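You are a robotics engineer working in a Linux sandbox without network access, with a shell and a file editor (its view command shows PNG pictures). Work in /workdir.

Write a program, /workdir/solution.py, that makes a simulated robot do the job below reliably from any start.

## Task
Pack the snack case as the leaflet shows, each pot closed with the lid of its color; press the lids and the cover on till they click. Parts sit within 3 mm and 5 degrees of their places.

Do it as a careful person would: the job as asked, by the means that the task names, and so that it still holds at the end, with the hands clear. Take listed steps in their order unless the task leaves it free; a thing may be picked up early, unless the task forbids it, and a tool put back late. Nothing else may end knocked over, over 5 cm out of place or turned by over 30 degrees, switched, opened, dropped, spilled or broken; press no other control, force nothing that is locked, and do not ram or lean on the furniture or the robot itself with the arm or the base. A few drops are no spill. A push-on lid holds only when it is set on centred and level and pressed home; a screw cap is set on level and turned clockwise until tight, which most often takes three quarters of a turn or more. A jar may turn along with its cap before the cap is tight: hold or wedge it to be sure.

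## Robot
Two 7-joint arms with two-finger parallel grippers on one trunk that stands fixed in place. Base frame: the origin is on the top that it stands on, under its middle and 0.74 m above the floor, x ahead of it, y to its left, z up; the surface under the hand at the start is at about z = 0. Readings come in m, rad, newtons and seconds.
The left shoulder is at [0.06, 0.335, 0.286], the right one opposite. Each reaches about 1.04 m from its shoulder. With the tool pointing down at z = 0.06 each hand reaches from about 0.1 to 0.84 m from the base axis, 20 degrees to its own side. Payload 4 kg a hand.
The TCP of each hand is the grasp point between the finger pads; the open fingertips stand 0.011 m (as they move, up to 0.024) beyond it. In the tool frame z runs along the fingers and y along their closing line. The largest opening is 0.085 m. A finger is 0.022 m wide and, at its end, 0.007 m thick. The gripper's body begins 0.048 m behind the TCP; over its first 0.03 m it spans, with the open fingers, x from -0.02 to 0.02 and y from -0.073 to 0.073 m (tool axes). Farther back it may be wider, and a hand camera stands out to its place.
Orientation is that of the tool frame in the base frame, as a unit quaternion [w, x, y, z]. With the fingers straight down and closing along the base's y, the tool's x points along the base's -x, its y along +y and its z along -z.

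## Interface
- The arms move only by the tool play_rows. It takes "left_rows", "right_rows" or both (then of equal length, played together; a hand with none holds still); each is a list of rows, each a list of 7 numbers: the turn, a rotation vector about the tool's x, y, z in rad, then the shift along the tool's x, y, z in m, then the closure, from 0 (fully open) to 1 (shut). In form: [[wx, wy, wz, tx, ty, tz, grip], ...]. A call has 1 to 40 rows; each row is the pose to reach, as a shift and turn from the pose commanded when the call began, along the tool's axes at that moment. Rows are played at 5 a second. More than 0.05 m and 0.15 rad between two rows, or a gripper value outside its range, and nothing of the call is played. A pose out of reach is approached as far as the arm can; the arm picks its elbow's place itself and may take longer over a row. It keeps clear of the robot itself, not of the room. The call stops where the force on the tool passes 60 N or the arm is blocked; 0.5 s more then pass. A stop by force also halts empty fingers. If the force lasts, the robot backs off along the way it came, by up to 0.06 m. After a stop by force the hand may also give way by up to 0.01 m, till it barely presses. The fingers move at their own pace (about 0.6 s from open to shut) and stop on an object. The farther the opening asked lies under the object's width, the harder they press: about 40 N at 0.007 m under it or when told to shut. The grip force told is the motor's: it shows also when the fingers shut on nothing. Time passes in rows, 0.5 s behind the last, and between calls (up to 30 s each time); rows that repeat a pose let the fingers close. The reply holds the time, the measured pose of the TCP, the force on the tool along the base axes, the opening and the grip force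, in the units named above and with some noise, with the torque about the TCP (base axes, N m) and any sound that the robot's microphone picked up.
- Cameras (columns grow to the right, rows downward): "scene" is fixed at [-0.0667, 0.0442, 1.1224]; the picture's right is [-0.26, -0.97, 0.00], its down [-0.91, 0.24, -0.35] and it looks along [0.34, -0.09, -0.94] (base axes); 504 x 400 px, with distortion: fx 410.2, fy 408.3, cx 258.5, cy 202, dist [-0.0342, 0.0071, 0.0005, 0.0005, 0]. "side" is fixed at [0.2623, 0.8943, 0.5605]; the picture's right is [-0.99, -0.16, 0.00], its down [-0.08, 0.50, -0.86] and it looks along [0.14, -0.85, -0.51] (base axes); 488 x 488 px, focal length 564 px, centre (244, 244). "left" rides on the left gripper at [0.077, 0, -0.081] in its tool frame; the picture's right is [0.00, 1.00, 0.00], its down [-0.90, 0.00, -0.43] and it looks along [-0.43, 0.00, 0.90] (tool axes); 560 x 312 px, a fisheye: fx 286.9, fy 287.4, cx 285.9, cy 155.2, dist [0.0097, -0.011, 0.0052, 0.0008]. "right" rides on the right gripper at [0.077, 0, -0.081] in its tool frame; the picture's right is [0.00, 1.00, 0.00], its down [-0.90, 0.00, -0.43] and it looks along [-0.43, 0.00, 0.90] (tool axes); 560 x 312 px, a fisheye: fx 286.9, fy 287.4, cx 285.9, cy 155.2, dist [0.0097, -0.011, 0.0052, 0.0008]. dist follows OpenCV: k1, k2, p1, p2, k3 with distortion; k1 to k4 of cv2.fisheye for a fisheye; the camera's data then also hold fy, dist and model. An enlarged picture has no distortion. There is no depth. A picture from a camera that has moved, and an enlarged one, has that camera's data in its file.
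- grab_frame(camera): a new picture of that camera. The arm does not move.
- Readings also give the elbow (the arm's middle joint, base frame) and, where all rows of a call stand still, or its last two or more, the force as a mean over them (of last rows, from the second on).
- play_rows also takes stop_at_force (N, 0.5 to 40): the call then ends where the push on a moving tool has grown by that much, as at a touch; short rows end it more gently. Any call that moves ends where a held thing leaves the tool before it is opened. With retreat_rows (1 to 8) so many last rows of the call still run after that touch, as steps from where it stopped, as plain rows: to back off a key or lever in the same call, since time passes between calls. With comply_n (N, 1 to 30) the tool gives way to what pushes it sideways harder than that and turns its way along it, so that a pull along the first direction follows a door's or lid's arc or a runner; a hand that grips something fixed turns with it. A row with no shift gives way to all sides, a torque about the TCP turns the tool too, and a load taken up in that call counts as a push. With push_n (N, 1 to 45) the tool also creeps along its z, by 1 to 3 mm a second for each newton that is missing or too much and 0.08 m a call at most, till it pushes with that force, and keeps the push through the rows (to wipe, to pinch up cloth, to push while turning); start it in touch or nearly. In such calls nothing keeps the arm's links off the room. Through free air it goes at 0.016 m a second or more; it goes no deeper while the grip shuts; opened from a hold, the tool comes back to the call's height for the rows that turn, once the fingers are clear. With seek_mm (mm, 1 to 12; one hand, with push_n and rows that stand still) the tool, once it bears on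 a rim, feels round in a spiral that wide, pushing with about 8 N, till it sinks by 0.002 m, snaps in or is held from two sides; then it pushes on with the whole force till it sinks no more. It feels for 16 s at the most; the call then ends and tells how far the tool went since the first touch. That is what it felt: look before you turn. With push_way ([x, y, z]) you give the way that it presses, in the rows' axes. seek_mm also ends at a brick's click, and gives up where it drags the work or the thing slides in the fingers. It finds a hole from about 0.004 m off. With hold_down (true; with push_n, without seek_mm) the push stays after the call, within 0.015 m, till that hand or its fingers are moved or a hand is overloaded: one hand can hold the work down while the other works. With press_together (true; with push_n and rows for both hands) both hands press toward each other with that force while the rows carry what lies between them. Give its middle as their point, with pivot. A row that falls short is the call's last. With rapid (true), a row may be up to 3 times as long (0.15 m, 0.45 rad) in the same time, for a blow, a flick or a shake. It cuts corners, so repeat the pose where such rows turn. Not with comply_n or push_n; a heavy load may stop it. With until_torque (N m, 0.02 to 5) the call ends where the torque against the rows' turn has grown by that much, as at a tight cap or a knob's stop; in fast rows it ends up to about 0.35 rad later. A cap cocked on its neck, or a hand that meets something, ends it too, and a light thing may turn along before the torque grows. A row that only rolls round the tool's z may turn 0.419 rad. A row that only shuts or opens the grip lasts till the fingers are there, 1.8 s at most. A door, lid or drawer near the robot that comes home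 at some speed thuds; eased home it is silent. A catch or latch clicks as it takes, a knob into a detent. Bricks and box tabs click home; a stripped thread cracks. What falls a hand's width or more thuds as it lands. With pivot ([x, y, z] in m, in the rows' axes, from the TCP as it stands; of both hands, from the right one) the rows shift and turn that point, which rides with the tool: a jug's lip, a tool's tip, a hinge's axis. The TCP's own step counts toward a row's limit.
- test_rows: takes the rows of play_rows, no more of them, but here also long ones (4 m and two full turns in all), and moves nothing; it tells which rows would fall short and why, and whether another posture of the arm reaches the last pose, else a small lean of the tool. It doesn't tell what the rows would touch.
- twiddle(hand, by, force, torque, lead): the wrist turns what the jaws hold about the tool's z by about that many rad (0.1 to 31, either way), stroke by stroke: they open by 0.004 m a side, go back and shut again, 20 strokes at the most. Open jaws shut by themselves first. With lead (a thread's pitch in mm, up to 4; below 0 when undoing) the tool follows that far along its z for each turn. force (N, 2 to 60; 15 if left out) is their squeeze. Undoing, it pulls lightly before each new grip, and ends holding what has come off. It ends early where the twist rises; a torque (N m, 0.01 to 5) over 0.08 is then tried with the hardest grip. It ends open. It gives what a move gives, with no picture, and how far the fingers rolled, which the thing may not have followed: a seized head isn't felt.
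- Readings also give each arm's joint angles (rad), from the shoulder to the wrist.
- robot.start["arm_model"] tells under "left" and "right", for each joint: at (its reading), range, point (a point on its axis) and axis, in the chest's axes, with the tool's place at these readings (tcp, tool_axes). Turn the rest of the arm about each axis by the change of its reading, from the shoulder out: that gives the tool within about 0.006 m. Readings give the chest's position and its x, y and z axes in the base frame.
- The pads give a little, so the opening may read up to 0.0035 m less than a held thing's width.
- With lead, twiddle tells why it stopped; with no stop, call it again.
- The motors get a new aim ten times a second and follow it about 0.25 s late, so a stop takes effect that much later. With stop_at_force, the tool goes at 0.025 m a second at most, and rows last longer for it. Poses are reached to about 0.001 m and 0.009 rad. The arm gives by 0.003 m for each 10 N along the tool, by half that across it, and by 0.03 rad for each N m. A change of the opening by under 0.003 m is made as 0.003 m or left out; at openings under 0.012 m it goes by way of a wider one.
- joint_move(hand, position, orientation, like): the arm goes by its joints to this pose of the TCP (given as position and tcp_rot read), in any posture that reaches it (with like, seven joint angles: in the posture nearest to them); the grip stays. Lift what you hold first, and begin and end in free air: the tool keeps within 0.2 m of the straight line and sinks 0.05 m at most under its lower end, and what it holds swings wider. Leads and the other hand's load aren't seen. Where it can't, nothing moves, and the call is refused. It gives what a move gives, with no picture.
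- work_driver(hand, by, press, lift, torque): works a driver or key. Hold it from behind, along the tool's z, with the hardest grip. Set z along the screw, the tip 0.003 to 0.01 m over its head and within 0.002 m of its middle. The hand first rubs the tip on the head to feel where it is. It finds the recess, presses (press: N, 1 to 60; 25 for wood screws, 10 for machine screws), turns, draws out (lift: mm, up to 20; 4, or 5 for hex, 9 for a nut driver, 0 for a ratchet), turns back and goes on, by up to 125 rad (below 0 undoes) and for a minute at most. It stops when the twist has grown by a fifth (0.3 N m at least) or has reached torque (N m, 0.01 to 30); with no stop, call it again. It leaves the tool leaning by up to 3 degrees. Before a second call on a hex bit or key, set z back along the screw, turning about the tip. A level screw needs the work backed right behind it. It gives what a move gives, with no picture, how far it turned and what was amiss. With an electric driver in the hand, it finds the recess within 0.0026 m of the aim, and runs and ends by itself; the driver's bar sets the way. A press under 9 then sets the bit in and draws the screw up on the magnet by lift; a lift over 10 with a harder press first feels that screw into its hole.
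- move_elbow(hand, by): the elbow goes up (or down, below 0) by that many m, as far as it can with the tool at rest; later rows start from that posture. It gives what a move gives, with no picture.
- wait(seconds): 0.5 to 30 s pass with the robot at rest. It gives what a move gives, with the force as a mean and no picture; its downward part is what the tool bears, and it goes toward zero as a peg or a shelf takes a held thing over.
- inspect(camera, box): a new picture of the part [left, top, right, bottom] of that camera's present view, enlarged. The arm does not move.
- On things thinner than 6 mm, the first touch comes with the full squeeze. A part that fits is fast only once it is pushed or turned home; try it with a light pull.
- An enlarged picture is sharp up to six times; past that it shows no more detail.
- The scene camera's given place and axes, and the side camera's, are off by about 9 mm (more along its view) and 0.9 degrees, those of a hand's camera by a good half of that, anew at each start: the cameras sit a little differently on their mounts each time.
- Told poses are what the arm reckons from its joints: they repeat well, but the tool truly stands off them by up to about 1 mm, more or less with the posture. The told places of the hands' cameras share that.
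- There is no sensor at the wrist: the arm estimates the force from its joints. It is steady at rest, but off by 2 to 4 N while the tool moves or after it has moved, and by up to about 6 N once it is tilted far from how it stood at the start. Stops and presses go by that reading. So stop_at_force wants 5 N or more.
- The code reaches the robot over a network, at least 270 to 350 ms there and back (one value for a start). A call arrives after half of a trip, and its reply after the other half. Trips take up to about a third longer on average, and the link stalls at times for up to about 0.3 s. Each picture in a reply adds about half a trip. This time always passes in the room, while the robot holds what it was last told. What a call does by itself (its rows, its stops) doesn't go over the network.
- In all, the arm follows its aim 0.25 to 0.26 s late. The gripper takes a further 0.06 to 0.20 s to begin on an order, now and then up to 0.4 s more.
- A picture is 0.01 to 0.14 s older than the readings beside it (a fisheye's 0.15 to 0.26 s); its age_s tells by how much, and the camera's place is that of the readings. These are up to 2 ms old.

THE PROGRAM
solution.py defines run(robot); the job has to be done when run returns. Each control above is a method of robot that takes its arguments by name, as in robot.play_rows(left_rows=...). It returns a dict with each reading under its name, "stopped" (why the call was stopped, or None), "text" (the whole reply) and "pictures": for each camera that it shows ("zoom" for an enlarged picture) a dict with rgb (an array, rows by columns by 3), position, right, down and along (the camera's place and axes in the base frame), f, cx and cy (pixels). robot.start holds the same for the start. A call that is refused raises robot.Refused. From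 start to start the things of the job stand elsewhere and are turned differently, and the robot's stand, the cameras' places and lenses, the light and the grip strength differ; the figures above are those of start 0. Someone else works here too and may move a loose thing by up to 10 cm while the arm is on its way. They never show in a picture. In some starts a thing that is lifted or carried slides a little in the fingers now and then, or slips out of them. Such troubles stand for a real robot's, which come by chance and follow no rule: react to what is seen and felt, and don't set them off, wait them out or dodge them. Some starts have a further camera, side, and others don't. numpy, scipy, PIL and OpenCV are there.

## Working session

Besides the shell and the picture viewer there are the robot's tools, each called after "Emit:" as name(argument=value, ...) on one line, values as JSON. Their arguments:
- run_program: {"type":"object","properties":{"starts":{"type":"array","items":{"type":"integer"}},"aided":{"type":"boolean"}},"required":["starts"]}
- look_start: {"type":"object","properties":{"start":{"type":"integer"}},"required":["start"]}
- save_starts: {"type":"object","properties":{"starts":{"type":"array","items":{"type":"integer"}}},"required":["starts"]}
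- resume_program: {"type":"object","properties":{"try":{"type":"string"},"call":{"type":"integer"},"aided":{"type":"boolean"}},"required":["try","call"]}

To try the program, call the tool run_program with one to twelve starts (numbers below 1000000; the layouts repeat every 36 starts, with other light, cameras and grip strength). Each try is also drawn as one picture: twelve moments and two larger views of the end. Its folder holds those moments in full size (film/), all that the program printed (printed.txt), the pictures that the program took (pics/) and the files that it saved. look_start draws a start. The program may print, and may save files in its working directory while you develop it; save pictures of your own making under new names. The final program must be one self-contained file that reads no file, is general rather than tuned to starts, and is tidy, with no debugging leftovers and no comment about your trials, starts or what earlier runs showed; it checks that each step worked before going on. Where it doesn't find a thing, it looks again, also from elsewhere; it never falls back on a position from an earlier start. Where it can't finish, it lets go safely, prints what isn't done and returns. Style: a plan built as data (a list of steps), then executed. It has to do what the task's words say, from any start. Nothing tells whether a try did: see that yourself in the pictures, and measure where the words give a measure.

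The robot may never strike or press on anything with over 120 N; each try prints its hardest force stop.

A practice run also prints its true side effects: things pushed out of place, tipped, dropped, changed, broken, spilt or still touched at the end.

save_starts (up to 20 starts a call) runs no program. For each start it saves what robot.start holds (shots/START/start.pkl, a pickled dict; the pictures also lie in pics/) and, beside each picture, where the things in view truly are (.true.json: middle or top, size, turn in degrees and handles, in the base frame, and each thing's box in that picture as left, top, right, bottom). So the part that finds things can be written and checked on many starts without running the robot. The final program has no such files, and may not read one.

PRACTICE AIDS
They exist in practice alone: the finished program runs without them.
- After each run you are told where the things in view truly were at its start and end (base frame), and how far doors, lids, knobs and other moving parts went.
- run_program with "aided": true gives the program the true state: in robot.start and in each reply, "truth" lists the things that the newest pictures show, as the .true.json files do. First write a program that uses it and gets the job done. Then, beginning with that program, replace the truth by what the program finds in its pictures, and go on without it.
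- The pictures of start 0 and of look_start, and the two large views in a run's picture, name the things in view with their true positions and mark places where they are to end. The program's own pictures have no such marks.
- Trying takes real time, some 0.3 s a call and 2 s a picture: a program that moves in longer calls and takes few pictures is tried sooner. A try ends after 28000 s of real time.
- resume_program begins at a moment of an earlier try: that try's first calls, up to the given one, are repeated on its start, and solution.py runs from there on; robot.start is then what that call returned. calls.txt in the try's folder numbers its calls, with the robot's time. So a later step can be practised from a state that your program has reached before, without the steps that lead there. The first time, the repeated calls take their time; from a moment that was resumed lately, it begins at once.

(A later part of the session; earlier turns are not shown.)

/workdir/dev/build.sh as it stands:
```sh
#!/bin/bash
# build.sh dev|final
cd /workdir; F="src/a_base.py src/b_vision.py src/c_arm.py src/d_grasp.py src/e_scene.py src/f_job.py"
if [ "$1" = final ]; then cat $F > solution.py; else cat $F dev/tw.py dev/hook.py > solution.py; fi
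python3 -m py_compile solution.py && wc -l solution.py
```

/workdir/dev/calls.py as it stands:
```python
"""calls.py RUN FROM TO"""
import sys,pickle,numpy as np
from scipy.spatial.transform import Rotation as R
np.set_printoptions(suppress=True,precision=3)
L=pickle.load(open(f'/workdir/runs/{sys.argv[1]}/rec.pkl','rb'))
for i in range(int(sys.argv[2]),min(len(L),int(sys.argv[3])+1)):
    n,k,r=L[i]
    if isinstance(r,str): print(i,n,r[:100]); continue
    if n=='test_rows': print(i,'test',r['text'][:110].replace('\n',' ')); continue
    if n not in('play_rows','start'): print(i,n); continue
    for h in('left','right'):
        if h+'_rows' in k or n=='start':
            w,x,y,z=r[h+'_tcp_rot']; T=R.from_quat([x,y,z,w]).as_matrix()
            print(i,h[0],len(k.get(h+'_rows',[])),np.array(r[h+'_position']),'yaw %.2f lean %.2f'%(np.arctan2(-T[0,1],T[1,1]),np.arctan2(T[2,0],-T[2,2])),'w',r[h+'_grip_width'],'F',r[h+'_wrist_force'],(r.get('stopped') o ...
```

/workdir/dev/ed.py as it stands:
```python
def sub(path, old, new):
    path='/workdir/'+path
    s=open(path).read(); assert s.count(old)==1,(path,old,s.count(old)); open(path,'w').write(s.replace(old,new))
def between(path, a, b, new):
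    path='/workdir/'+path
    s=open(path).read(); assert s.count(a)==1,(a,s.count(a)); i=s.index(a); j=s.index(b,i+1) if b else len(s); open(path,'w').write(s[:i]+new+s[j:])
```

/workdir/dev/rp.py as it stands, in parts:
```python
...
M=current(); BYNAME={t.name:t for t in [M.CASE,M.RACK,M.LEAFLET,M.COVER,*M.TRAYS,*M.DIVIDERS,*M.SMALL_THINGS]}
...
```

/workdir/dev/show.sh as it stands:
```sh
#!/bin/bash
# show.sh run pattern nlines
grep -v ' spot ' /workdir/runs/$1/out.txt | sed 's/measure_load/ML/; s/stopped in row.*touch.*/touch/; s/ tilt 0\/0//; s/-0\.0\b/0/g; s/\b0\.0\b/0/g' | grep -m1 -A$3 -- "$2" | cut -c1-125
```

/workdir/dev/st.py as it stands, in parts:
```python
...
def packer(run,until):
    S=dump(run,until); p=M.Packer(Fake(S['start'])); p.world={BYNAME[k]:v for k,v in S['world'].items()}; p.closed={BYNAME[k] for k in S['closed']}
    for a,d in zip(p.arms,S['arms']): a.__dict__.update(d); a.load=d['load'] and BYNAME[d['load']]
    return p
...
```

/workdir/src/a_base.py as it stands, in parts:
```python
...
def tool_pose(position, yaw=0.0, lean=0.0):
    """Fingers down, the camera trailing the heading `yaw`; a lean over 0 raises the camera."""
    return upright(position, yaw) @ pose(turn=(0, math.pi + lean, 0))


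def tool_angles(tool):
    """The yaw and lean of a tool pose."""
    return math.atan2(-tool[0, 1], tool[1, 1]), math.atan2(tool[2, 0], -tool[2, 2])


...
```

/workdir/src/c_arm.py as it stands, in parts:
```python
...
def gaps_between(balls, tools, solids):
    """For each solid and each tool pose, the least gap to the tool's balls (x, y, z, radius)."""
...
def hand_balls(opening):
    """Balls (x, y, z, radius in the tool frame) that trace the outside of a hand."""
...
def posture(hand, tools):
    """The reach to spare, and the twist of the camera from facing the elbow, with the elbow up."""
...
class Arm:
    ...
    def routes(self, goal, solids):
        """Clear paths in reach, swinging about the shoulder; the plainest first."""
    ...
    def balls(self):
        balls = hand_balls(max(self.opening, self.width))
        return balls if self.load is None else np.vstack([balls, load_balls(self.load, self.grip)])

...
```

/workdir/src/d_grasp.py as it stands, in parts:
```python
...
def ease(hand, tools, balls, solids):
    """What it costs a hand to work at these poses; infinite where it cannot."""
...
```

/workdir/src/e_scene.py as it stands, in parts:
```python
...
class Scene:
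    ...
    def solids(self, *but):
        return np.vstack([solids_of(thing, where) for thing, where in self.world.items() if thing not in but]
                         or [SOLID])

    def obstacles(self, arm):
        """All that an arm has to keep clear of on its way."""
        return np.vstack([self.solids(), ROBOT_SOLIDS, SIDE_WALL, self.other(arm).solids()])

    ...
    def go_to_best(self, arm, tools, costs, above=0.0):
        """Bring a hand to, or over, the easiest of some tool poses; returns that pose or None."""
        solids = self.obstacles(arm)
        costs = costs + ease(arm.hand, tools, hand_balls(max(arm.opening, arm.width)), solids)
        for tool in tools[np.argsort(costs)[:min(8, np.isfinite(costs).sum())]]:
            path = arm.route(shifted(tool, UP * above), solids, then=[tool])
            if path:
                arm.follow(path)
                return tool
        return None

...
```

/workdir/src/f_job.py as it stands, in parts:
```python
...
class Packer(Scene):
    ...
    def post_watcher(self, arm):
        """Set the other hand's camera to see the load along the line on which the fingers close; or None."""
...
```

```bash
cd /workdir/dev; cat > e.py <<'E'
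from st import *
p=packer('028_start12',60); arm=p.arms[1]; w=p.arms[0]; arm.span=0.003
np.set_printoptions(suppress=True,precision=3)
gb=p.go_to_best
def spy(a,tools,costs,above=0):
    S=p.obstacles(a); e=M.ease(a.hand,tools,M.hand_balls(0.085),S)
    print('vis',np.isfinite(costs).sum(),'ease',np.isfinite(e).sum(),'both',np.isfinite(e+costs).sum())
    for i in np.argsort(e+costs)[:12]: print(tools[i][:3,3],np.round(M.tool_angles(tools[i]),2),round(costs[i],2),round(e[i],2),len(list(a.routes(tools[i],S))))
p.go_to_best=spy
p.post_watcher(arm)
print(arm.solids()[:,[0,1,5,6]])
E
OMP_NUM_THREADS=1 python3 e.py
```

```text
vis 281 ease 37 both 37
[ 0.228 -0.087  0.309] [-0.   -0.35] 3.43 0.0 0
[ 0.241 -0.087  0.242] [-0.  -0.5] 3.64 0.0 0
[ 0.193 -0.087  0.285] [-0.  -0.5] 4.0 0.0 0
[ 0.233 -0.049  0.309] [-0.26 -0.35] 3.91 0.13 0
[ 0.246 -0.053  0.242] [-0.26 -0.5 ] 4.13 0.0 0
[ 0.216 -0.087  0.221] [-0.   -0.65] 4.23 0.19 0
[ 0.233 -0.124  0.309] [ 0.26 -0.35] 4.27 0.25 0
[ 0.221 -0.046  0.221] [-0.26 -0.65] 4.7 0.0 0
[ 0.199 -0.133  0.285] [ 0.26 -0.5 ] 4.87 0.0 0
[ 0.221 -0.127  0.221] [ 0.26 -0.65] 5.08 0.0 0
[ 0.487 -0.021  0.242] [-2.62 -0.5 ] 5.32 0.0 30
[0.475 0.015 0.309] [-2.36 -0.35] 5.65 0.0 44
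[[ 0.373 -0.091  0.085  1.   ]
 [ 0.375 -0.03   0.055  1.   ]
 [ 0.372 -0.145  0.08   1.   ]
 [ 0.337 -0.215  0.08   1.   ]
 [ 0.303 -0.286  0.08   1.   ]
 [ 0.373 -0.087  0.     0.136]]
```

```bash
cd /workdir/dev; cat >> e.py <<'E'
import time
goal=M.tool_pose((0.228,-0.087,0.309),0,-0.35); S=p.obstacles(w); w.opening=0.085
t=time.time(); print(len(list(w.routes(goal,S))),time.time()-t, w.twist, M.posture('left',[w.tool,goal]))
for k in range(len(S)):
    n=len(list(w.routes(goal,np.delete(S,k,0))))
    if n: print(k,len(S),S[k],n)
print(len(list(w.routes(goal,S[:1]))))
print(np.c_[S[:,[0,1,5,6]],M.gaps_between(w.balls(),[w.tool,goal],S)][-13:])
E
OMP_NUM_THREADS=1 python3 e.py | tail -18; grep -h -A8 '== long' ../runs/027_start{10,11,25,3}/out.txt | grep aim_cam
```

```text
 [ 0.337 -0.215  0.08   1.   ]
 [ 0.303 -0.286  0.08   1.   ]
 [ 0.373 -0.087  0.     0.136]]
0 0.2209317684173584 3.6391149845421813 (array([0.079, 0.095]), array([3.639, 1.534]))
32
[[ 0.283  0.099  0.     0.027  0.577  0.296]
 [ 0.     0.     0.045  0.05   0.682  0.305]
 [-0.008  0.     0.004  0.106  0.659  0.239]
 [-0.06   0.     0.018  0.33   1.     1.   ]
 [ 0.06   0.335  0.068  0.35   0.269  0.308]
 [ 0.06  -0.335  0.068  0.35   1.     1.   ]
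 [ 0.    -1.2    0.     2.     1.316  0.538]
 [ 0.373 -0.091  0.085  1.     0.632  0.029]
 [ 0.375 -0.03   0.055  1.     0.603  0.073]
 [ 0.372 -0.145  0.08   1.     0.69   0.045]
 [ 0.337 -0.215  0.08   1.     0.756  0.042]
 [ 0.303 -0.286  0.08   1.     0.823  0.066]
 [ 0.373 -0.087  0.     0.136  0.63   0.21 ]]
  [62] aim_camera True right [ 0.48 -0.09  0.25] [ 3.14 -0.4 ] 
  [62] aim_camera True right [ 0.44 -0.08  0.25] [ 2.88 -0.4 ] 
  [62] aim_camera True right [ 0.48 -0.1   0.25] [-3.14 -0.41] 
  [62] aim_camera True right [ 0.47 -0.07  0.26] [ 2.88 -0.4 ] 
```

```bash
cd /workdir/dev; python3 - <<'E'
from ed import *
sub('src/e_scene.py','[:min(8, np.isfinite(costs).sum())]]:','[:min(40, np.isfinite(costs).sum())]]:')
E
./build.sh dev; ./show.sh 028_start1 '== long' 24 | tail -22;  ./show.sh 028_start7 'search long' 12; grep -A6 'search long' ../runs/028_start7/out.txt | grep spot; grep -B3 'search long' ../runs/028_start7/out.txt;  ./show.sh 028_start9 '== yellow lid' 22
```

```text
2172 solution.py
  [65] measure e(-1.5,0.2,0,-0.4) di61/38 di61/38
  [69] aim_camera False left [0.25 0.68 0.25] [-1.57 -0.  ] 
  [70] aim_camera False left [0.25 0.68 0.25] [-1.57 -0.  ] 
  [70] ML 2.4 94.5 e(-1.4,0,-2.0,0.3) tilt 4/0 
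  [74] ML 0.4 56.5 e(-0.8,-0.9,-1.6,0.9) tilt 0/4 di62/30 di63/30
   [75] touch
  [75] has_settled !! no 0.6 17.5  
  [79] aim_camera True left [ 0.47 -0.03  0.24] [-2.62 -0.5 ] 
  [80] ML 0.6 64.7 e(-1.2,0.4,0,0) tilt 3/3 ca60/110 ca60/110 di67/113 di65/113
  [85] ML 0.9 56.3 e(-0.6,0.7,0.2,0) di60/30 di60/30
   [86] touch
  [86] has_settled ok 0.7 0.4  
  [89] check stray 0 0 e(0,0,0,0) ca73/123 ca73/123 di65/69
[89] 201s == first short divider
  [94] approach left [1.56 0.17] [-24.   0.  44.] 
  [95] measure e(-0.5,0.5,0,-0.2) di62/70 di62/70
  [97] measure e(-0.3,0.5,0,-0.1) di80/56 di81/56
  [103] aim_camera True right [ 0.4  -0.2   0.31] [ 1.83 -0.35] 
  [105] ML 1.1 90.5 e(0.4,0.1,0.4,-0.2) tilt 1/0 ca68/195 ca69/195 di97/37 ca64/162 ca66/161 di79/112 di79/112
  [110] ML 0.8 55.9 e(1.1,0.3,0.8,-0.7) tilt 0/1 ca67/166 ca67/166 di97/37 ca65/179 ca67/179 di81/103 di81/103
  [116] ML 0.7 56.0 e(0.7,0.5,1.0,-0.1) tilt 0/1 ca68/165 ca68/165 di97/37 ca65/178 ca67/179 di80/102 di80/102
   [117] touch
[51] 96s !! search long divider
  [53] aim_camera True right [ 0.28 -0.44  0.2 ] [ 2.35 -0.35] 
  [56] aim_camera True right [ 0.26 -0.38  0.14] [-3.14 -0.35] 
  [59] aim_camera True right [ 0.26 -0.36  0.14] [0.53 0.4 ] 
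  [62] aim_camera True right [ 0.26 -0.36  0.14] [0.53 0.4 ] 
  [65] aim_camera True right [ 0.32 -0.43  0.14] [ 3.14 -0.21] 
  [68] aim_camera True right [ 0.31 -0.42  0.14] [0.26 0.1 ] 
  [71] aim_camera True right [ 0.32 -0.41  0.14] [-2.35 -0.2 ] 
  [72] examine !! long divider True [ 0.296 -0.387  0.009] e(-1.3,-0.5,0,0.5) 
[72] 140s !! search oat bite pack
  [77] aim_camera True left [0.5  0.37 0.22] [ 0.78 -0.05] 
[78] 177s == long divider
  [83] approach right [-1.49  0.17] [ 4.  0. 44.] 
  [54] spot long divider False di30/242 di21/406
  [12] spot snack case [ 0.356 -0.091  0.   ] ca34/140 ca30/186
  [51] spot long divider False di56/299 di21/313
[51] 96s !! search long divider
[252] 474s == yellow lid
  [257] approach right [-2.62  0.  ] [-0. -0. 23.] 
  [258] measure e(-1.1,0.2,-0.5,0) li31/96 li31/96
  [260] measure e(-1.3,0.3,-0.5,0) li36/92 li36/92
  [265] ML 1.1 59.9 e(0.7,0.8,0.4,0) ca61/286 ca61/286 po39/60 po39/60 li30/88 li30/89
  [270] ML 0.4 11.7 e(0.7,1.0,0.2,0) li29/89 li30/91
   [271] touch
  [272] has_settled ok 0.5 2.0 e(0.9,0.6,0.5,0) li24/89 li24/89
  [275] measure e(-0.6,0.2,0.5,0) li31/96 li32/96
  [275] check stray 0.6 2.0 e(0.8,0.8,0.5,0) li31/96 li32/96
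   [279] heard: snap | push 15 [-0.1, -0.8, 14.2] [300.6  11.9  69.8]
  [282] measure e(-1.6,0.6,-0.5,0) li31/96 li31/96
  [282] check e(-0.1,1.0,-0.5,0) li31/96 li31/96
  [282] press  li31/96 li31/96
[282] 523s == red lid
  [287] approach left [-2.88 -0.  ] [-0. -0. 23.] 
  [288] measure e(-0.4,-0.7,-0.5,0) li35/96 li35/96
  [290] measure e(-0.2,-0.9,-0.5,0) li35/91 li36/92
  [295] ML 0.6 59.3 e(0,0.5,-0.2,0) tilt 0/1 ca53/286 ca52/287 po36/64 po35/64 li25/88 li24/88
  [300] ML 0.5 11.7 e(0,1.0,0.2,0) tilt 0/1 li27/88 li27/90
   [301] touch
  [302] has_settled ok 0.6 2.0 e(-0.1,0.6,0.5,0) li26/87 li26/88
  [305] measure e(-0.7,0,0.5,0) li29/96 li29/96
```

Emit:
run_program(starts=[51,52,54,55,56,57,58,59,60,62,63,64], aided=true)

```text
start 51: the program ran to its end; ended at 849 s after 477 calls; force stops 0; side effects: none; picture: runs/029_start51/film.png
truly, at the start (base frame, m): snack case middle [0.327, -0.117, 0.028], turned -88.0 degrees; long divider middle [0.299, -0.409, 0.03], turned -91.0 degrees; short divider middle [0.259, -0.408, 0.03], turned -91.0 degrees; short divider middle [0.219, -0.407, 0.03], turned -91.0 degrees; red dip pot middle [0.345, 0.205, 0.023], turned -90.0 degrees; yellow dip pot middle [0.254, 0.253, 0.023], turned -96.0 degrees; blue dip pot middle [0.602, 0.239, 0.018], turned 47.0 degrees; raisin box middle [0.433, 0.12, 0.016], turned -85.0 degrees; mini cracker pack middle [0.279, 0.188, 0.02], turned -93.0 degrees; oat bite pack middle [0.466, -0.036, 0.01], turned 122.0 degrees; red dip pot lid middle [0.031, 0.204, 0.006], turned 125.0 degrees; yellow dip pot lid middle [0.372, 0.276, 0.011], turned -97.0 degrees; blue dip pot lid middle [0.129, -0.004, 0.006], turned -82.0 degrees; snack case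 cover middle [0.408, -0.411, 0.02], turned -91.0 degrees; white tray middle [0.345, 0.205, 0.006], turned -90.0 degrees; leaflet middle [0.638, -0.1, 0.133], turned -90.0 degrees
truly, at the end (base frame, m): snack case middle [0.328, -0.117, 0.028], turned -88.0 degrees; long divider middle [0.328, -0.117, 0.027], turned 92.0 degrees; short divider middle [0.326, -0.077, 0.027], turned 2.0 degrees; short divider middle [0.329, -0.157, 0.027], turned 2.0 degrees; red dip pot middle [0.365, -0.036, 0.024], turned 107.0 degrees; yellow dip pot middle [0.287, -0.12, 0.024], turned 102.0 degrees; blue dip pot middle [0.37, -0.194, 0.024], turned -12.0 degrees; raisin box middle [0.284, -0.039, 0.017], turned -87.0 degrees; mini cracker pack middle [0.368, -0.115, 0.021], turned -88.0 degrees; oat bite pack middle [0.289, -0.199, 0.016], turned -88.0 degrees; red dip pot lid middle [0.365, -0.036, 0.041], turned 37.0 degrees; yellow dip pot lid middle [0.287, -0.12, 0.041], turned 86.0 degrees; blue dip pot lid middle [0.37, -0.194, 0.041], turned 10.0 degrees; snack case cover middle [0.328, -0.117, 0.063], turned -88.0 degrees; white tray middle [0.344, -0.41, 0.012], turned -91.0 degrees
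 real 941

start 52: the program ran to its end; ended at 747 s after 409 calls; force stops 0; side effects: none; picture: runs/029_start52/film.png
truly, at the start (base frame, m): snack case middle [0.377, -0.082, 0.028], turned -94.0 degrees; long divider middle [0.301, -0.38, 0.03], turned -89.0 degrees; short divider middle [0.261, -0.38, 0.03], turned -89.0 degrees; short divider middle [0.221, -0.38, 0.03], turned -89.0 degrees; red dip pot middle [0.345, 0.205, 0.023], turned -90.0 degrees; yellow dip pot middle [0.129, 0.124, 0.018], turned 112.0 degrees; blue dip pot middle [0.312, 0.432, 0.018], turned 145.0 degrees; raisin box middle [0.579, 0.197, 0.011], turned 134.0 degrees; mini cracker pack middle [0.433, 0.205, 0.02], turned -91.0 degrees; oat bite pack middle [0.276, 0.286, 0.015], turned 139.0 degrees; red dip pot lid middle [0.085, 0.208, 0.006], turned -69.0 degrees; yellow dip pot lid middle [0.218, -0.051, 0.006], turned -124.0 degrees; blue dip pot lid middle [0.373, 0.125, 0.011], turned 138.0 degrees; snack case cover middle [0.41, -0.378, 0.02], turned -89.0 degrees; leaflet middle [0.63, -0.113, 0.133], turned -93.0 degrees; white tray middle [0.345, 0.205, 0.006], turned -90.0 degrees
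truly, at the end (base frame, m): snack case middle [0.377, -0.082, 0.028], turned -94.0 degrees; long divider middle [0.378, -0.082, 0.027], turned -94.0 degrees; short divider middle [0.38, -0.043, 0.027], turned -4.0 degrees; short divider middle [0.374, -0.122, 0.027], turned -4.0 degrees; red dip pot middle [0.422, -0.006, 0.024], turned -50.0 degrees; yellow dip pot middle [0.337, -0.078, 0.024], turned -177.0 degrees; blue dip pot middle [0.411, -0.163, 0.024], turned -53.0 degrees; raisin box middle [0.343, 0.001, 0.017], turned -94.0 degrees; mini cracker pack middle [0.419, -0.085, 0.021], turned -94.0 degrees; oat bite pack middle [0.331, -0.16, 0.016], turned -94.0 degrees; red dip pot lid middle [0.422, -0.006, 0.041], turned -88.0 degrees; yellow dip pot lid middle [0.337, -0.078, 0.041], turned 98.0 degrees; blue dip pot lid middle [0.411, -0.163, 0.041], turned -121.0 degrees; snack case cover middle [0.377, -0.082, 0.063], turned -94.0 degrees; white tray middle [0.346, -0.379, 0.012], turned -89.0 degrees
 real 846

start 54: the program ran to its end; ended at 55 s after 27 calls; force stops 0; side effects: none; picture: runs/029_start54/film.png
truly, at the start (base frame, m): snack case middle [0.382, -0.182, 0.028], turned -88.0 degrees; long divider middle [0.3, -0.476, 0.03], turned -90.0 degrees; short divider middle [0.26, -0.476, 0.03], turned -90.0 degrees; short divider middle [0.22, -0.476, 0.03], turned -90.0 degrees; red dip pot middle [0.345, 0.105, 0.023], turned -90.0 degrees; yellow dip pot middle [0.216, -0.171, 0.018], turned 88.0 degrees; blue dip pot middle [0.094, 0.045, 0.018], turned 76.0 degrees; raisin box middle [0.25, 0.128, 0.016], turned 90.0 degrees; mini cracker pack middle [0.357, 0.017, 0.02], turned -162.0 degrees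; oat bite pack middle [0.521, 0.056, 0.01], turned 29.0 degrees; red dip pot lid middle [0.235, 0.015, 0.011], turned -56.0 degrees; yellow dip pot lid middle [0.098, 0.169, 0.006], turned -114.0 degrees; blue dip pot lid middle [0.424, 0.118, 0.011], turned -25.0 degrees; snack case cover middle [0.409, -0.476, 0.02], turned -90.0 degrees; white tray middle [0.345, -0.476, 0.012], turned -90.0 degrees; leaflet middle [0.639, -0.202, 0.133], turned -93.0 degrees
truly, at the end (base frame, m): snack case middle [0.382, -0.182, 0.028], turned -88.0 degrees; long divider middle [0.3, -0.476, 0.03], turned -90.0 degrees; short divider middle [0.26, -0.476, 0.03], turned -90.0 degrees; short divider middle [0.22, -0.476, 0.03], turned -90.0 degrees; red dip pot middle [0.345, 0.105, 0.023], turned -90.0 degrees; yellow dip pot middle [0.216, -0.171, 0.018], turned 88.0 degrees; blue dip pot middle [0.094, 0.045, 0.018], turned 76.0 degrees; raisin box middle [0.25, 0.128, 0.016], turned 90.0 degrees; mini cracker pack middle [0.357, 0.017, 0.02], turned -162.0 degrees; oat bite pack middle [0.521, 0.056, 0.01], turned 29.0 degrees; red dip pot lid middle [0.235, 0.015, 0.011], turned -56.0 degrees; yellow dip pot lid middle [0.098, 0.169, 0.006], turned -114.0 degrees; blue dip pot lid middle [0.424, 0.118, 0.011], turned -25.0 degrees; snack case cover middle [0.409, -0.476, 0.02], turned -90.0 degrees; white tray middle [0.345, -0.476, 0.012], turned -90.0 degrees
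Stopped: the left camera's views of the case do not agree.
 real 40

start 55: the program ran to its end; ended at 985 s after 510 calls; force stops 0; side effects: none; picture: runs/029_start55/film.png
truly, at the start (base frame, m): snack case middle [0.296, -0.154, 0.028], turned -91.0 degrees; long divider middle [0.245, -0.45, 0.03], turned -87.0 degrees; short divider middle [0.205, -0.452, 0.03], turned -87.0 degrees; short divider middle [0.165, -0.454, 0.03], turned -87.0 degrees; red dip pot middle [0.295, 0.155, 0.023], turned -90.0 degrees; yellow dip pot middle [0.128, -0.05, 0.018], turned -130.0 degrees; blue dip pot middle [0.54, 0.137, 0.018], turned 110.0 degrees; raisin box middle [0.118, -0.227, 0.011], turned 52.0 degrees; mini cracker pack middle [0.343, 0.244, 0.02], turned -117.0 degrees; oat bite pack middle [0.018, 0.178, 0.01], turned 138.0 degrees; red dip pot lid middle [0.19, 0.066, 0.011], turned 90.0 degrees; yellow dip pot lid middle [0.379, 0.07, 0.011], turned 1.0 degrees; blue dip pot lid middle [0.434, -0.009, 0.006], turned 36.0 degrees; snack case cover middle [0.354, -0.444, 0.02], turned -87.0 degrees; leaflet middle [0.589, -0.156, 0.133], turned -92.0 degrees; white tray middle [0.29, -0.447, 0.012], turned -87.0 degrees
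truly, at the end (base frame, m): snack case middle [0.296, -0.156, 0.028], turned -91.0 degrees; long divider middle [0.296, -0.156, 0.027], turned -91.0 degrees; short divider middle [0.295, -0.196, 0.027], turned -1.0 degrees; short divider middle [0.297, -0.116, 0.027], turned -1.0 degrees; red dip pot middle [0.337, -0.075, 0.024], turned -121.0 degrees; yellow dip pot middle [0.255, -0.154, 0.024], turned 5.0 degrees; blue dip pot middle [0.334, -0.237, 0.024], turned -72.0 degrees; raisin box middle [0.258, -0.074, 0.017], turned -91.0 degrees; mini cracker pack middle [0.338, -0.156, 0.021], turned -92.0 degrees; oat bite pack middle [0.254, -0.235, 0.016], turned -91.0 degrees; red dip pot lid middle [0.337, -0.075, 0.041], turned 163.0 degrees; yellow dip pot lid middle [0.255, -0.154, 0.041], turned -105.0 degrees; blue dip pot lid middle [0.334, -0.237, 0.041], turned -88.0 degrees; snack case cover middle [0.296, -0.156, 0.063], turned -91.0 degrees; white tray middle [0.29, -0.447, 0.012], turned -87.0 degrees
 real 1060

start 56: the program ran to its end; ended at 1044 s after 566 calls; force stops 0; side effects: none; picture: runs/029_start56/film.png
truly, at the start (base frame, m): snack case middle [0.368, -0.04, 0.028], turned -88.0 degrees; long divider middle [0.297, -0.331, 0.03], turned -90.0 degrees; short divider middle [0.257, -0.33, 0.03], turned -90.0 degrees; short divider middle [0.217, -0.33, 0.03], turned -90.0 degrees; red dip pot middle [0.345, 0.255, 0.023], turned -90.0 degrees; yellow dip pot middle [0.221, 0.029, 0.018], turned -95.0 degrees; blue dip pot middle [0.153, 0.067, 0.018], turned -126.0 degrees; raisin box middle [0.417, 0.457, 0.011], turned -49.0 degrees; mini cracker pack middle [0.517, 0.303, 0.015], turned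 92.0 degrees; oat bite pack middle [0.371, 0.164, 0.015], turned -47.0 degrees; red dip pot lid middle [0.177, 0.262, 0.006], turned 97.0 degrees; yellow dip pot lid middle [0.268, 0.305, 0.011], turned -97.0 degrees; blue dip pot lid middle [0.34, 0.362, 0.011], turned -171.0 degrees; snack case cover middle [0.406, -0.331, 0.02], turned -90.0 degrees; white tray middle [0.345, 0.255, 0.006], turned -90.0 degrees; leaflet middle [0.616, -0.001, 0.133], turned -90.0 degrees
truly, at the end (base frame, m): snack case middle [0.368, -0.04, 0.028], turned -88.0 degrees; long divider middle [0.367, -0.04, 0.027], turned -88.0 degrees; short divider middle [0.366, 0.0, 0.027], turned -178.0 degrees; short divider middle [0.369, -0.08, 0.027], turned 2.0 degrees; red dip pot middle [0.403, 0.04, 0.024], turned -43.0 degrees; yellow dip pot middle [0.327, -0.042, 0.024], turned -15.0 degrees; blue dip pot middle [0.411, -0.119, 0.024], turned -169.0 degrees; raisin box middle [0.324, 0.038, 0.017], turned -87.0 degrees; mini cracker pack middle [0.406, -0.038, 0.021], turned -88.0 degrees; oat bite pack middle [0.33, -0.122, 0.016], turned -88.0 degrees; red dip pot lid middle [0.403, 0.04, 0.041], turned -125.0 degrees; yellow dip pot lid middle [0.327, -0.042, 0.041], turned -33.0 degrees; blue dip pot lid middle [0.411, -0.119, 0.041], turned 74.0 degrees; snack case cover middle [0.368, -0.04, 0.063], turned -88.0 degrees; white tray middle [0.341, -0.331, 0.012], turned -90.0 degrees
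 real 1145

start 57: the program ran to its end; ended at 795 s after 444 calls; force stops 0; side effects: none; picture: runs/029_start57/film.png
truly, at the start (base frame, m): snack case middle [0.355, -0.09, 0.028], turned -90.0 degrees; long divider middle [0.296, -0.392, 0.03], turned -90.0 degrees; short divider middle [0.256, -0.391, 0.03], turned -90.0 degrees; short divider middle [0.216, -0.391, 0.03], turned -90.0 degrees; red dip pot middle [0.331, 0.208, 0.023], turned -78.0 degrees; yellow dip pot middle [0.421, 0.14, 0.023], turned 45.0 degrees; blue dip pot middle [0.17, -0.13, 0.018], turned 123.0 degrees; raisin box middle [0.129, 0.095, 0.011], turned -28.0 degrees; mini cracker pack middle [0.521, 0.267, 0.015], turned -67.0 degrees; oat bite pack middle [0.342, 0.135, 0.015], turned 121.0 degrees; red dip pot lid middle [0.278, 0.106, 0.011], turned 164.0 degrees; yellow dip pot lid middle [0.324, 0.282, 0.011], turned 75.0 degrees; blue dip pot lid middle [0.329, 0.415, 0.006], turned 139.0 degrees; snack case cover middle [0.405, -0.393, 0.02], turned -90.0 degrees; white tray middle [0.331, 0.208, 0.006], turned -78.0 degrees; leaflet middle [0.64, -0.073, 0.133], turned -90.0 degrees
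truly, at the end (base frame, m): snack case middle [0.355, -0.09, 0.028], turned -90.0 degrees; long divider middle [0.354, -0.09, 0.027], turned -90.0 degrees; short divider middle [0.355, -0.131, 0.027], turned 0.0 degrees; short divider middle [0.355, -0.051, 0.027], turned 0.0 degrees; red dip pot middle [0.395, -0.01, 0.024], turned -153.0 degrees; yellow dip pot middle [0.314, -0.091, 0.024], turned 121.0 degrees; blue dip pot middle [0.394, -0.17, 0.024], turned 77.0 degrees; raisin box middle [0.315, -0.011, 0.017], turned -91.0 degrees; mini cracker pack middle [0.395, -0.09, 0.021], turned -90.0 degrees; oat bite pack middle [0.313, -0.172, 0.016], turned -90.0 degrees; red dip pot lid middle [0.395, -0.01, 0.041], turned -61.0 degrees; yellow dip pot lid middle [0.314, -0.091, 0.041], turned 90.0 degrees; blue dip pot lid middle [0.394, -0.17, 0.041], turned -146.0 degrees; snack case cover middle [0.355, -0.09, 0.063], turned -90.0 degrees; white tray middle [0.341, -0.392, 0.012], turned -90.0 degrees
 real 909

start 58: the program ran to its end; ended at 834 s after 456 calls; force stops 0; side effects: none; picture: runs/029_start58/film.png
truly, at the start (base frame, m): snack case middle [0.337, -0.045, 0.028], turned -91.0 degrees; long divider middle [0.297, -0.333, 0.03], turned -90.0 degrees; short divider middle [0.257, -0.333, 0.03], turned -90.0 degrees; short divider middle [0.217, -0.333, 0.03], turned -90.0 degrees; red dip pot middle [0.345, 0.255, 0.023], turned -90.0 degrees; yellow dip pot middle [0.443, 0.171, 0.023], turned 115.0 degrees; blue dip pot middle [0.329, 0.327, 0.023], turned -126.0 degrees; raisin box middle [0.492, -0.121, 0.011], turned 178.0 degrees; mini cracker pack middle [0.372, 0.484, 0.015], turned 168.0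 degrees; oat bite pack middle [0.45, 0.254, 0.015], turned 19.0 degrees; red dip pot lid middle [0.587, 0.302, 0.006], turned 104.0 degrees; yellow dip pot lid middle [0.112, 0.073, 0.006], turned -111.0 degrees; blue dip pot lid middle [0.266, 0.228, 0.011], turned -109.0 degrees; snack case cover middle [0.406, -0.333, 0.02], turned -90.0 degrees; white tray middle [0.345, 0.255, 0.006], turned -90.0 degrees; leaflet middle [0.646, -0.051, 0.133], turned -89.0 degrees
truly, at the end (base frame, m): snack case middle [0.337, -0.044, 0.028], turned -92.0 degrees; long divider middle [0.337, -0.044, 0.027], turned -92.0 degrees; short divider middle [0.335, -0.084, 0.027], turned -2.0 degrees; short divider middle [0.338, -0.004, 0.027], turned -2.0 degrees; red dip pot middle [0.38, 0.035, 0.024], turned -76.0 degrees; yellow dip pot middle [0.296, -0.044, 0.024], turned -97.0 degrees; blue dip pot middle [0.375, -0.126, 0.024], turned 126.0 degrees; raisin box middle [0.299, 0.037, 0.017], turned -92.0 degrees; mini cracker pack middle [0.379, -0.045, 0.021], turned -92.0 degrees; oat bite pack middle [0.294, -0.124, 0.016], turned -92.0 degrees; red dip pot lid middle [0.38, 0.035, 0.041], turned -48.0 degrees; yellow dip pot lid middle [0.296, -0.044, 0.041], turned -68.0 degrees; blue dip pot lid middle [0.375, -0.126, 0.041], turned -156.0 degrees; snack case cover middle [0.337, -0.044, 0.063], turned -92.0 degrees; white tray middle [0.342, -0.333, 0.012], turned -90.0 degrees
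 real 947

start 59: the program ran to its end; ended at 833 s after 454 calls; force stops 0; side effects: none; picture: runs/029_start59/film.png
truly, at the start (base frame, m): snack case middle [0.357, -0.044, 0.028], turned -89.0 degrees; long divider middle [0.301, -0.329, 0.03], turned -91.0 degrees; short divider middle [0.261, -0.328, 0.03], turned -91.0 degrees; short divider middle [0.221, -0.327, 0.03], turned -91.0 degrees; red dip pot middle [0.345, 0.255, 0.023], turned -90.0 degrees; yellow dip pot middle [0.375, 0.165, 0.023], turned -138.0 degrees; blue dip pot middle [0.345, 0.34, 0.023], turned -90.0 degrees; raisin box middle [0.153, 0.053, 0.011], turned 13.0 degrees; mini cracker pack middle [0.492, 0.054, 0.015], turned 68.0 degrees; oat bite pack middle [0.244, 0.181, 0.015], turned -155.0 degrees; red dip pot lid middle [0.568, 0.399, 0.006], turned 28.0 degrees; yellow dip pot lid middle [0.148, 0.178, 0.006], turned -25.0 degrees; blue dip pot lid middle [0.39, 0.462, 0.006], turned 88.0 degrees; snack case cover middle [0.41, -0.33, 0.02], turned -91.0 degrees; leaflet middle [0.641, -0.071, 0.133], turned -90.0 degrees; white tray middle [0.345, 0.255, 0.006], turned -90.0 degrees
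truly, at the end (base frame, m): snack case middle [0.358, -0.044, 0.028], turned -89.0 degrees; long divider middle [0.358, -0.044, 0.027], turned -89.0 degrees; short divider middle [0.358, -0.004, 0.027], turned 1.0 degrees; short divider middle [0.359, -0.084, 0.027], turned -179.0 degrees; red dip pot middle [0.397, 0.037, 0.024], turned -45.0 degrees; yellow dip pot middle [0.317, -0.047, 0.024], turned 118.0 degrees; blue dip pot middle [0.399, -0.123, 0.024], turned -15.0 degrees; raisin box middle [0.317, 0.035, 0.017], turned -90.0 degrees; mini cracker pack middle [0.397, -0.044, 0.021], turned -89.0 degrees; oat bite pack middle [0.318, -0.125, 0.016], turned -89.0 degrees; red dip pot lid middle [0.397, 0.037, 0.041], turned 73.0 degrees; yellow dip pot lid middle [0.317, -0.047, 0.041], turned 111.0 degrees; blue dip pot lid middle [0.399, -0.123, 0.041], turned 29.0 degrees; snack case cover middle [0.358, -0.044, 0.063], turned -89.0 degrees; white tray middle [0.346, -0.329, 0.012], turned -91.0 degrees
 real 957

start 60: the program ran to its end; ended at 875 s after 491 calls; force stops 0; side effects: none; picture: runs/029_start60/film.png
truly, at the start (base frame, m): snack case middle [0.321, -0.048, 0.028], turned -89.0 degrees; long divider middle [0.251, -0.353, 0.03], turned -85.0 degrees; short divider middle [0.211, -0.356, 0.03], turned -85.0 degrees; short divider middle [0.171, -0.36, 0.03], turned -85.0 degrees; red dip pot middle [0.295, 0.255, 0.023], turned -90.0 degrees; yellow dip pot middle [0.141, -0.052, 0.018], turned 126.0 degrees; blue dip pot middle [0.454, 0.051, 0.018], turned -95.0 degrees; raisin box middle [0.365, 0.264, 0.016], turned -57.0 degrees; mini cracker pack middle [0.339, 0.442, 0.015], turned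 -86.0 degrees; oat bite pack middle [0.224, 0.345, 0.015], turned -91.0 degrees; red dip pot lid middle [0.577, 0.244, 0.006], turned 41.0 degrees; yellow dip pot lid middle [0.167, 0.037, 0.006], turned -66.0 degrees; blue dip pot lid middle [0.0, 0.152, 0.006], turned 87.0 degrees; snack case cover middle [0.359, -0.342, 0.02], turned -85.0 degrees; leaflet middle [0.595, -0.047, 0.133], turned -89.0 degrees; white tray middle [0.295, 0.255, 0.006], turned -90.0 degrees
truly, at the end (base frame, m): snack case middle [0.322, -0.048, 0.028], turned -90.0 degrees; long divider middle [0.321, -0.048, 0.027], turned -90.0 degrees; short divider middle [0.321, -0.008, 0.027], turned -179.0 degrees; short divider middle [0.322, -0.088, 0.027], turned 0.0 degrees; red dip pot middle [0.36, 0.033, 0.024], turned -29.0 degrees; yellow dip pot middle [0.279, -0.049, 0.024], turned 81.0 degrees; blue dip pot middle [0.362, -0.128, 0.024], turned -125.0 degrees; raisin box middle [0.28, 0.033, 0.017], turned -90.0 degrees; mini cracker pack middle [0.364, -0.047, 0.021], turned -90.0 degrees; oat bite pack middle [0.281, -0.129, 0.016], turned -90.0 degrees; red dip pot lid middle [0.36, 0.033, 0.041], turned 42.0 degrees; yellow dip pot lid middle [0.279, -0.049, 0.041], turned -125.0 degrees; blue dip pot lid middle [0.362, -0.128, 0.041], turned 43.0 degrees; snack case cover middle [0.322, -0.048, 0.063], turned -90.0 degrees; white tray middle [0.295, -0.348, 0.012], turned -85.0 degrees
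 real 967

start 62: the program ran to its end; ended at 814 s after 461 calls; force stops 0; side effects: none; picture: runs/029_start62/film.png
truly, at the start (base frame, m): snack case middle [0.355, 0.01, 0.028], turned -90.0 degrees; long divider middle [0.304, -0.287, 0.03], turned -88.0 degrees; short divider middle [0.264, -0.288, 0.03], turned -88.0 degrees; short divider middle [0.224, -0.29, 0.03], turned -88.0 degrees; red dip pot middle [0.345, 0.305, 0.023], turned -90.0 degrees; yellow dip pot middle [0.429, 0.261, 0.023], turned 47.0 degrees; blue dip pot middle [0.42, 0.356, 0.023], turned -1.0 degrees; raisin box middle [0.406, 0.503, 0.011], turned -70.0 degrees; mini cracker pack middle [0.563, 0.306, 0.015], turned 86.0 degrees; oat bite pack middle [0.594, 0.385, 0.01], turned -166.0 degrees; red dip pot lid middle [0.326, 0.396, 0.011], turned 146.0 degrees; yellow dip pot lid middle [0.186, 0.028, 0.006], turned -28.0 degrees; blue dip pot lid middle [0.081, 0.2, 0.006], turned -46.0 degrees; snack case cover middle [0.413, -0.283, 0.02], turned -88.0 degrees; leaflet middle [0.637, 0.001, 0.133], turned -89.0 degrees; white tray middle [0.345, 0.305, 0.006], turned -90.0 degrees
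truly, at the end (base frame, m): snack case middle [0.355, 0.01, 0.028], turned -90.0 degrees; long divider middle [0.355, 0.01, 0.027], turned -90.0 degrees; short divider middle [0.356, -0.031, 0.027], turned 180.0 degrees; short divider middle [0.356, 0.05, 0.027], turned 0.0 degrees; red dip pot middle [0.396, 0.091, 0.024], turned 121.0 degrees; yellow dip pot middle [0.315, 0.009, 0.024], turned 32.0 degrees; blue dip pot middle [0.394, -0.07, 0.024], turned -106.0 degrees; raisin box middle [0.315, 0.09, 0.017], turned -90.0 degrees; mini cracker pack middle [0.395, 0.01, 0.021], turned -90.0 degrees; oat bite pack middle [0.314, -0.073, 0.016], turned -90.0 degrees; red dip pot lid middle [0.396, 0.091, 0.041], turned -64.0 degrees; yellow dip pot lid middle [0.315, 0.009, 0.041], turned -58.0 degrees; blue dip pot lid middle [0.394, -0.07, 0.041], turned 44.0 degrees; snack case cover middle [0.355, 0.01, 0.063], turned -90.0 degrees; white tray middle [0.35, -0.285, 0.012], turned -88.0 degrees
 real 940

start 63: the program ran to its end; ended at 831 s after 482 calls; force stops 0; side effects: none; picture: runs/029_start63/film.png
truly, at the start (base frame, m): snack case middle [0.35, -0.095, 0.028], turned -93.0 degrees; long divider middle [0.297, -0.391, 0.03], turned -87.0 degrees; short divider middle [0.257, -0.393, 0.03], turned -87.0 degrees; short divider middle [0.217, -0.395, 0.03], turned -87.0 degrees; red dip pot middle [0.36, 0.195, 0.023], turned -89.0 degrees; yellow dip pot middle [0.487, -0.027, 0.018], turned 15.0 degrees; blue dip pot middle [0.387, 0.284, 0.023], turned -8.0 degrees; raisin box middle [0.157, 0.006, 0.011], turned -101.0 degrees; mini cracker pack middle [0.31, 0.117, 0.02], turned 101.0 degrees; oat bite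 pack middle [0.522, 0.317, 0.01], turned -75.0 degrees; red dip pot lid middle [0.052, 0.131, 0.006], turned 166.0 degrees; yellow dip pot lid middle [0.167, 0.102, 0.006], turned -158.0 degrees; blue dip pot lid middle [0.191, -0.127, 0.006], turned 107.0 degrees; snack case cover middle [0.405, -0.385, 0.02], turned -87.0 degrees; white tray middle [0.36, 0.195, 0.006], turned -89.0 degrees; leaflet middle [0.637, -0.072, 0.133], turned -91.0 degrees
truly, at the end (base frame, m): snack case middle [0.35, -0.095, 0.028], turned -93.0 degrees; long divider middle [0.35, -0.095, 0.027], turned -93.0 degrees; short divider middle [0.352, -0.055, 0.027], turned -3.0 degrees; short divider middle [0.348, -0.136, 0.027], turned -3.0 degrees; red dip pot middle [0.394, -0.018, 0.024], turned -32.0 degrees; yellow dip pot middle [0.309, -0.093, 0.024], turned 162.0 degrees; blue dip pot middle [0.386, -0.178, 0.024], turned -130.0 degrees; raisin box middle [0.314, -0.014, 0.017], turned -93.0 degrees; mini cracker pack middle [0.391, -0.097, 0.021], turned -93.0 degrees; oat bite pack middle [0.305, -0.174, 0.016], turned -93.0 degrees; red dip pot lid middle [0.394, -0.018, 0.041], turned 133.0 degrees; yellow dip pot lid middle [0.309, -0.093, 0.041], turned -117.0 degrees; blue dip pot lid middle [0.386, -0.178, 0.041], turned 134.0 degrees; snack case cover middle [0.35, -0.095, 0.063], turned -93.0 degrees; white tray middle [0.341, -0.388, 0.012], turned -87.0 degrees
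 real 967

start 64: the program ran to its end; ended at 5586 s after 1822 calls; force stops 0; side effects: none; picture: runs/029_start64/film.png
truly, at the start (base frame, m): snack case middle [0.303, -0.139, 0.028], turned -89.0 degrees; long divider middle [0.245, -0.459, 0.03], turned -86.0 degrees; short divider middle [0.205, -0.462, 0.03], turned -86.0 degrees; short divider middle [0.165, -0.465, 0.03], turned -86.0 degrees; red dip pot middle [0.295, 0.155, 0.023], turned -90.0 degrees; yellow dip pot middle [0.208, 0.141, 0.023], turned -175.0 degrees; blue dip pot middle [0.295, 0.24, 0.023], turned -90.0 degrees; raisin box middle [0.441, -0.207, 0.011], turned -96.0 degrees; mini cracker pack middle [0.204, 0.349, 0.015], turned -118.0 degrees; oat bite pack middle [0.085, 0.114, 0.01], turned 159.0 degrees; red dip pot lid middle [0.21, 0.24, 0.011], turned 90.0 degrees; yellow dip pot lid middle [0.376, 0.266, 0.011], turned 94.0 degrees; blue dip pot lid middle [0.135, -0.105, 0.006], turned 138.0 degrees; snack case cover middle [0.353, -0.451, 0.02], turned -86.0 degrees; leaflet middle [0.592, -0.127, 0.133], turned -91.0 degrees; white tray middle [0.29, -0.455, 0.012], turned -86.0 degrees
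truly, at the end (base frame, m): snack case middle [0.303, -0.139, 0.028], turned -89.0 degrees; long divider middle [0.302, -0.139, 0.027], turned 91.0 degrees; short divider middle [0.303, -0.179, 0.027], turned 1.0 degrees; short divider middle [0.301, -0.099, 0.027], turned 1.0 degrees; red dip pot middle [0.341, -0.052, 0.024], turned -118.0 degrees; yellow dip pot middle [0.26, -0.14, 0.024], turned -39.0 degrees; blue dip pot middle [0.342, -0.215, 0.024], turned -173.0 degrees; raisin box middle [0.441, -0.207, 0.011], turned -96.0 degrees; mini cracker pack middle [0.245, 0.102, 0.028], turned -134.0 degrees; oat bite pack middle [0.263, -0.22, 0.016], turned -88.0 degrees; red dip pot lid middle [0.341, -0.052, 0.041], turned 91.0 degrees; yellow dip pot lid middle [0.26, -0.14, 0.041], turned 51.0 degrees; blue dip pot lid middle [0.342, -0.215, 0.041], turned -161.0 degrees; snack case cover middle [0.353, -0.451, 0.02], turned -86.0 degrees; white tray middle [0.289, -0.455, 0.012], turned -86.0 degrees
Stopped: the cracker pack would not go into its place.
 real 6386
```

```bash
cd /workdir; cat runs/029_start54/out.txt | cut -c1-150; python3 dev/calls.py 029_start54 1 27 | cut -c1-110 | grep -v test; for r in runs/029_start{51,52,55,56,57,58,59,60,62,63}; do echo "== $r"; grep -E '^[a-z].*: |!! (set_aside|search|nudge|hand_over|look_closely|no )|examine|Stopped|Not done|aim_camera False' $r/out.txt | cut -c1-120; done; cd dev; OMP_NUM_THREADS=1 python3 fin.py '029_*'
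```

```text
  [12] spot snack case [ 0.386 -0.148  0.   ] ca53/106 ca12/53
Stopped: the left camera's views of the case do not agree.
[24] 45s == end
[24] 45s !! regroup ca53/106 ca12/53 le55/119 le55/119 ca39/514
Not done: the long divider is not in its place.
Not done: the first short divider is not in its place.
Not done: the second short divider is not in its place.
Not done: the blue pot is not in its place.
Not done: the yellow pot is not in its place.
Not done: the red pot is not in its place.
Not done: the blue lid is not in its place.
Not done: the yellow lid is not in its place.
Not done: the red lid is not in its place.
Not done: the oat bite pack is not in its place.
Not done: the cracker pack is not in its place.
Not done: the raisin box is not in its place.
Not done: the cover is not in its place.
3 r 38 [ 0.27 -0.57  0.25] yaw 1.57 lean -0.00 w 0.0851 F [0.7, 1.0, 0.0] 
5 l 38 [0.36 0.58 0.27] yaw -1.57 lean 0.00 w 0.0851 F [0.5, -0.1, 0.9] 
6 grab_frame
8 l 10 [0.429 0.35  0.27 ] yaw -1.57 lean 0.00 w 0.0851 F [0.6, 1.0, 0.9] 
9 grab_frame
11 l 10 [0.38  0.1   0.271] yaw -1.57 lean 0.00 w 0.0851 F [0.7, 0.5, 1.3] 
12 grab_frame
14 l 11 [ 0.385 -0.148  0.141] yaw -1.77 lean -0.00 w 0.0851 F [-0.1, 0.6, -0.3] 
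15 grab_frame
17 l 16 [ 0.385 -0.148  0.14 ] yaw 2.95 lean -0.00 w 0.0851 F [0.2, 1.3, 0.0] 
18 grab_frame
20 l 16 [ 0.386 -0.148  0.14 ] yaw 1.38 lean 0.00 w 0.0851 F [-1.3, 0.3, 1.4] 
21 grab_frame
23 l 16 [ 0.386 -0.148  0.14 ] yaw -0.19 lean 0.00 w 0.0851 F [0.2, 0.4, -0.2] 
24 grab_frame
27 l 40 [0.25  0.68  0.252] yaw -1.57 lean 0.00 w 0.0851 F [0.6, 0.0, -0.2] 
== runs/029_start51
[51] 90s !! search second short divider
== runs/029_start52
== runs/029_start55
[52] 96s !! search first short divider
  [64] examine !! first short divider True [ 0.165 -0.453  0.009] e(-0.1,0.6,0.0,-0.1) tilt 0/0 
[64] 121s !! search second short divider
red pot: something is in its way
oat bite pack: the oat bite pack is not where it was
  [331] examine !! oat bite pack True [-0.024  0.221  0.   ] e(0.4,0.3,0.0,0.4) tilt 0/0 
== runs/029_start56
[51] 94s !! search raisin box
second short divider: it has slipped out
  [149] examine !! second short divider True [ 0.216 -0.321  0.009] e(0.2,-0.7,0.0,-0.5) tilt 0/0 
blue lid: the left arm was held up on its way
  [269] examine !! blue lid True [0.396 0.314 0.005] e(-0.9,-0.1,-0.5,0.0) tilt 0/0 
cracker pack: the cracker pack is not where it was
  [412] examine !! cracker pack True [0.615 0.297 0.   ] e(-0.2,-0.0,0.0,-0.2) tilt 0/0 
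== runs/029_start57
== runs/029_start58
[51] 89s !! search cracker pack
== runs/029_start59
[51] 88s !! search blue lid
[54] 103s !! search red lid
[57] 117s !! search cracker pack
  [69] examine !! cracker pack True [0.491 0.054 0.   ] e(-0.6,0.3,0.0,-0.0) tilt 0/0 
  [274] has_settled !! no 3.3 2.0 !!e(-2.5,1.9,-2.5,0.0) tilt 0/0 li14/86 li19/86
  [291] has_settled !! no 2.9 2.0 !!e(-2.2,2.6,-2.5,0.0) tilt 0/0 li19/86 li19/86
== runs/029_start60
[51] 94s !! search first short divider
  [83] has_settled !! no 0.9 48.3  
  [257] has_settled !! no 3.0 2.0 !!e(-1.1,1.8,-3.5,0.0) tilt 0/0 li18/91 li21/89
== runs/029_start62
[51] 88s !! search raisin box
  [255] has_settled !! no 0.7 4.7 e(-0.6,-0.5,0.2,0.0) tilt 0/0 li14/88 li13/88
== runs/029_start63
[51] 92s !! search long divider
029_start51  2.3 1.7 1.0 L L L 1.5 0.7 1.2 0.0
029_start52  2.1 1.2 1.7 L L L 0.6 1.7 0.7 0.0
029_start54  -- -- -- -- -- -- -- -- -- --
029_start55  1.0 1.4 1.5 L L L 0.7 1.8 1.3 0.0
029_start56  0.2 0.9 3.1 L L L 0.5 2.4 1.2 0.0
029_start57  1.5 1.2 0.6 L L L 2.3 0.4 1.5 0.0
029_start58  0.5 1.5 0.2 L L L 1.1 1.7 0.9 0.0
029_start59  1.0 2.4 0.1 L L L 1.0 1.6 1.0 0.0
029_start60  0.6 2.8 2.5 L L L 0.8 1.9 1.7 0.0
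029_start62  1.5 1.1 0.8 L L L 2.7 0.4 0.6 0.0
029_start63  0.6 0.7 1.3 L L L 0.9 0.7 1.4 0.0
029_start64  4.6 2.6 6.0 L L -- 1.0 -- -- --
mean [ 0.1 -0.4] sd [1.2, 0.95]
```

```bash
cd /workdir; grep -E '==|^[a-z].*: |!! (set_aside|search|nudge|hand_over|look_closely|no )|examine|Stopped|Not done|pass_load|hand_over' runs/029_start64/out.txt | cut -c1-130 | head -70
```

```text
[51] 88s !! search long divider
[54] 94s !! search second short divider
[57] 101s == long divider
[86] 172s == first short divider
[116] 223s == second short divider
[142] 270s == blue pot
blue pot: the blue pot is not where it was
  [173] examine !! blue pot True [0.372 0.181 0.005] e(-0.5,-0.7,0.0,0.0) tilt 0/0 
[194] 382s == yellow pot
[217] 430s == red pot
[242] 478s == blue lid
[275] 528s == yellow lid
[306] 582s == red lid
[373] 686s == oat bite pack
[400] 744s == cracker pack
cracker pack: the right arm was held up on its way
  [424] examine !! cracker pack False  
[424] 792s !! search cracker pack
  [439] examine !! cracker pack False  
  [448] examine !! cracker pack False  
  [481] examine !! cracker pack False  
  [493] examine !! cracker pack False  
  [514] examine !! cracker pack False  
  [538] examine !! cracker pack False  
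cracker pack: the cracker pack is nowhere to be seen
  [557] examine !! cracker pack False  
[557] 1178s !! search cracker pack
  [572] examine !! cracker pack False  
  [584] examine !! cracker pack True [0.248 0.297 0.033] e(-0.6,-0.1,-0.4,0.1) tilt 104/106 
[594] 1311s !! hand_over right tilt 1.57
cracker pack: the right arm was held up on its way
  [617] examine !! cracker pack False  
[617] 1390s !! search cracker pack
  [629] examine !! cracker pack False  
  [647] examine !! cracker pack False  
  [683] examine !! cracker pack False  
  [695] examine !! cracker pack False  
  [719] examine !! cracker pack False  
cracker pack: the cracker pack is nowhere to be seen
  [744] examine !! cracker pack False  
[744] 1859s !! search cracker pack
  [756] examine !! cracker pack False  
  [765] examine !! cracker pack False  
  [780] examine !! cracker pack False  
  [819] examine !! cracker pack False  
  [831] examine !! cracker pack False  
  [855] examine !! cracker pack False  
cracker pack: the cracker pack is nowhere to be seen
  [880] examine !! cracker pack False  
[880] 2312s !! search cracker pack
  [895] examine !! cracker pack False  
  [907] examine !! cracker pack False  
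  [934] examine !! cracker pack False  
  [952] examine !! cracker pack False  
  [970] examine !! cracker pack False  
  [982] examine !! cracker pack False  
cracker pack: the cracker pack is nowhere to be seen
  [1021] examine !! cracker pack False  
[1021] 2810s !! search cracker pack
  [1033] examine !! cracker pack False  
  [1045] examine !! cracker pack False  
  [1057] examine !! cracker pack False  
  [1096] examine !! cracker pack False  
  [1108] examine !! cracker pack False  
  [1126] examine !! cracker pack False  
cracker pack: the cracker pack is nowhere to be seen
  [1165] examine !! cracker pack False  
[1165] 3311s !! search cracker pack
  [1180] examine !! cracker pack False  
  [1189] examine !! cracker pack False  
```

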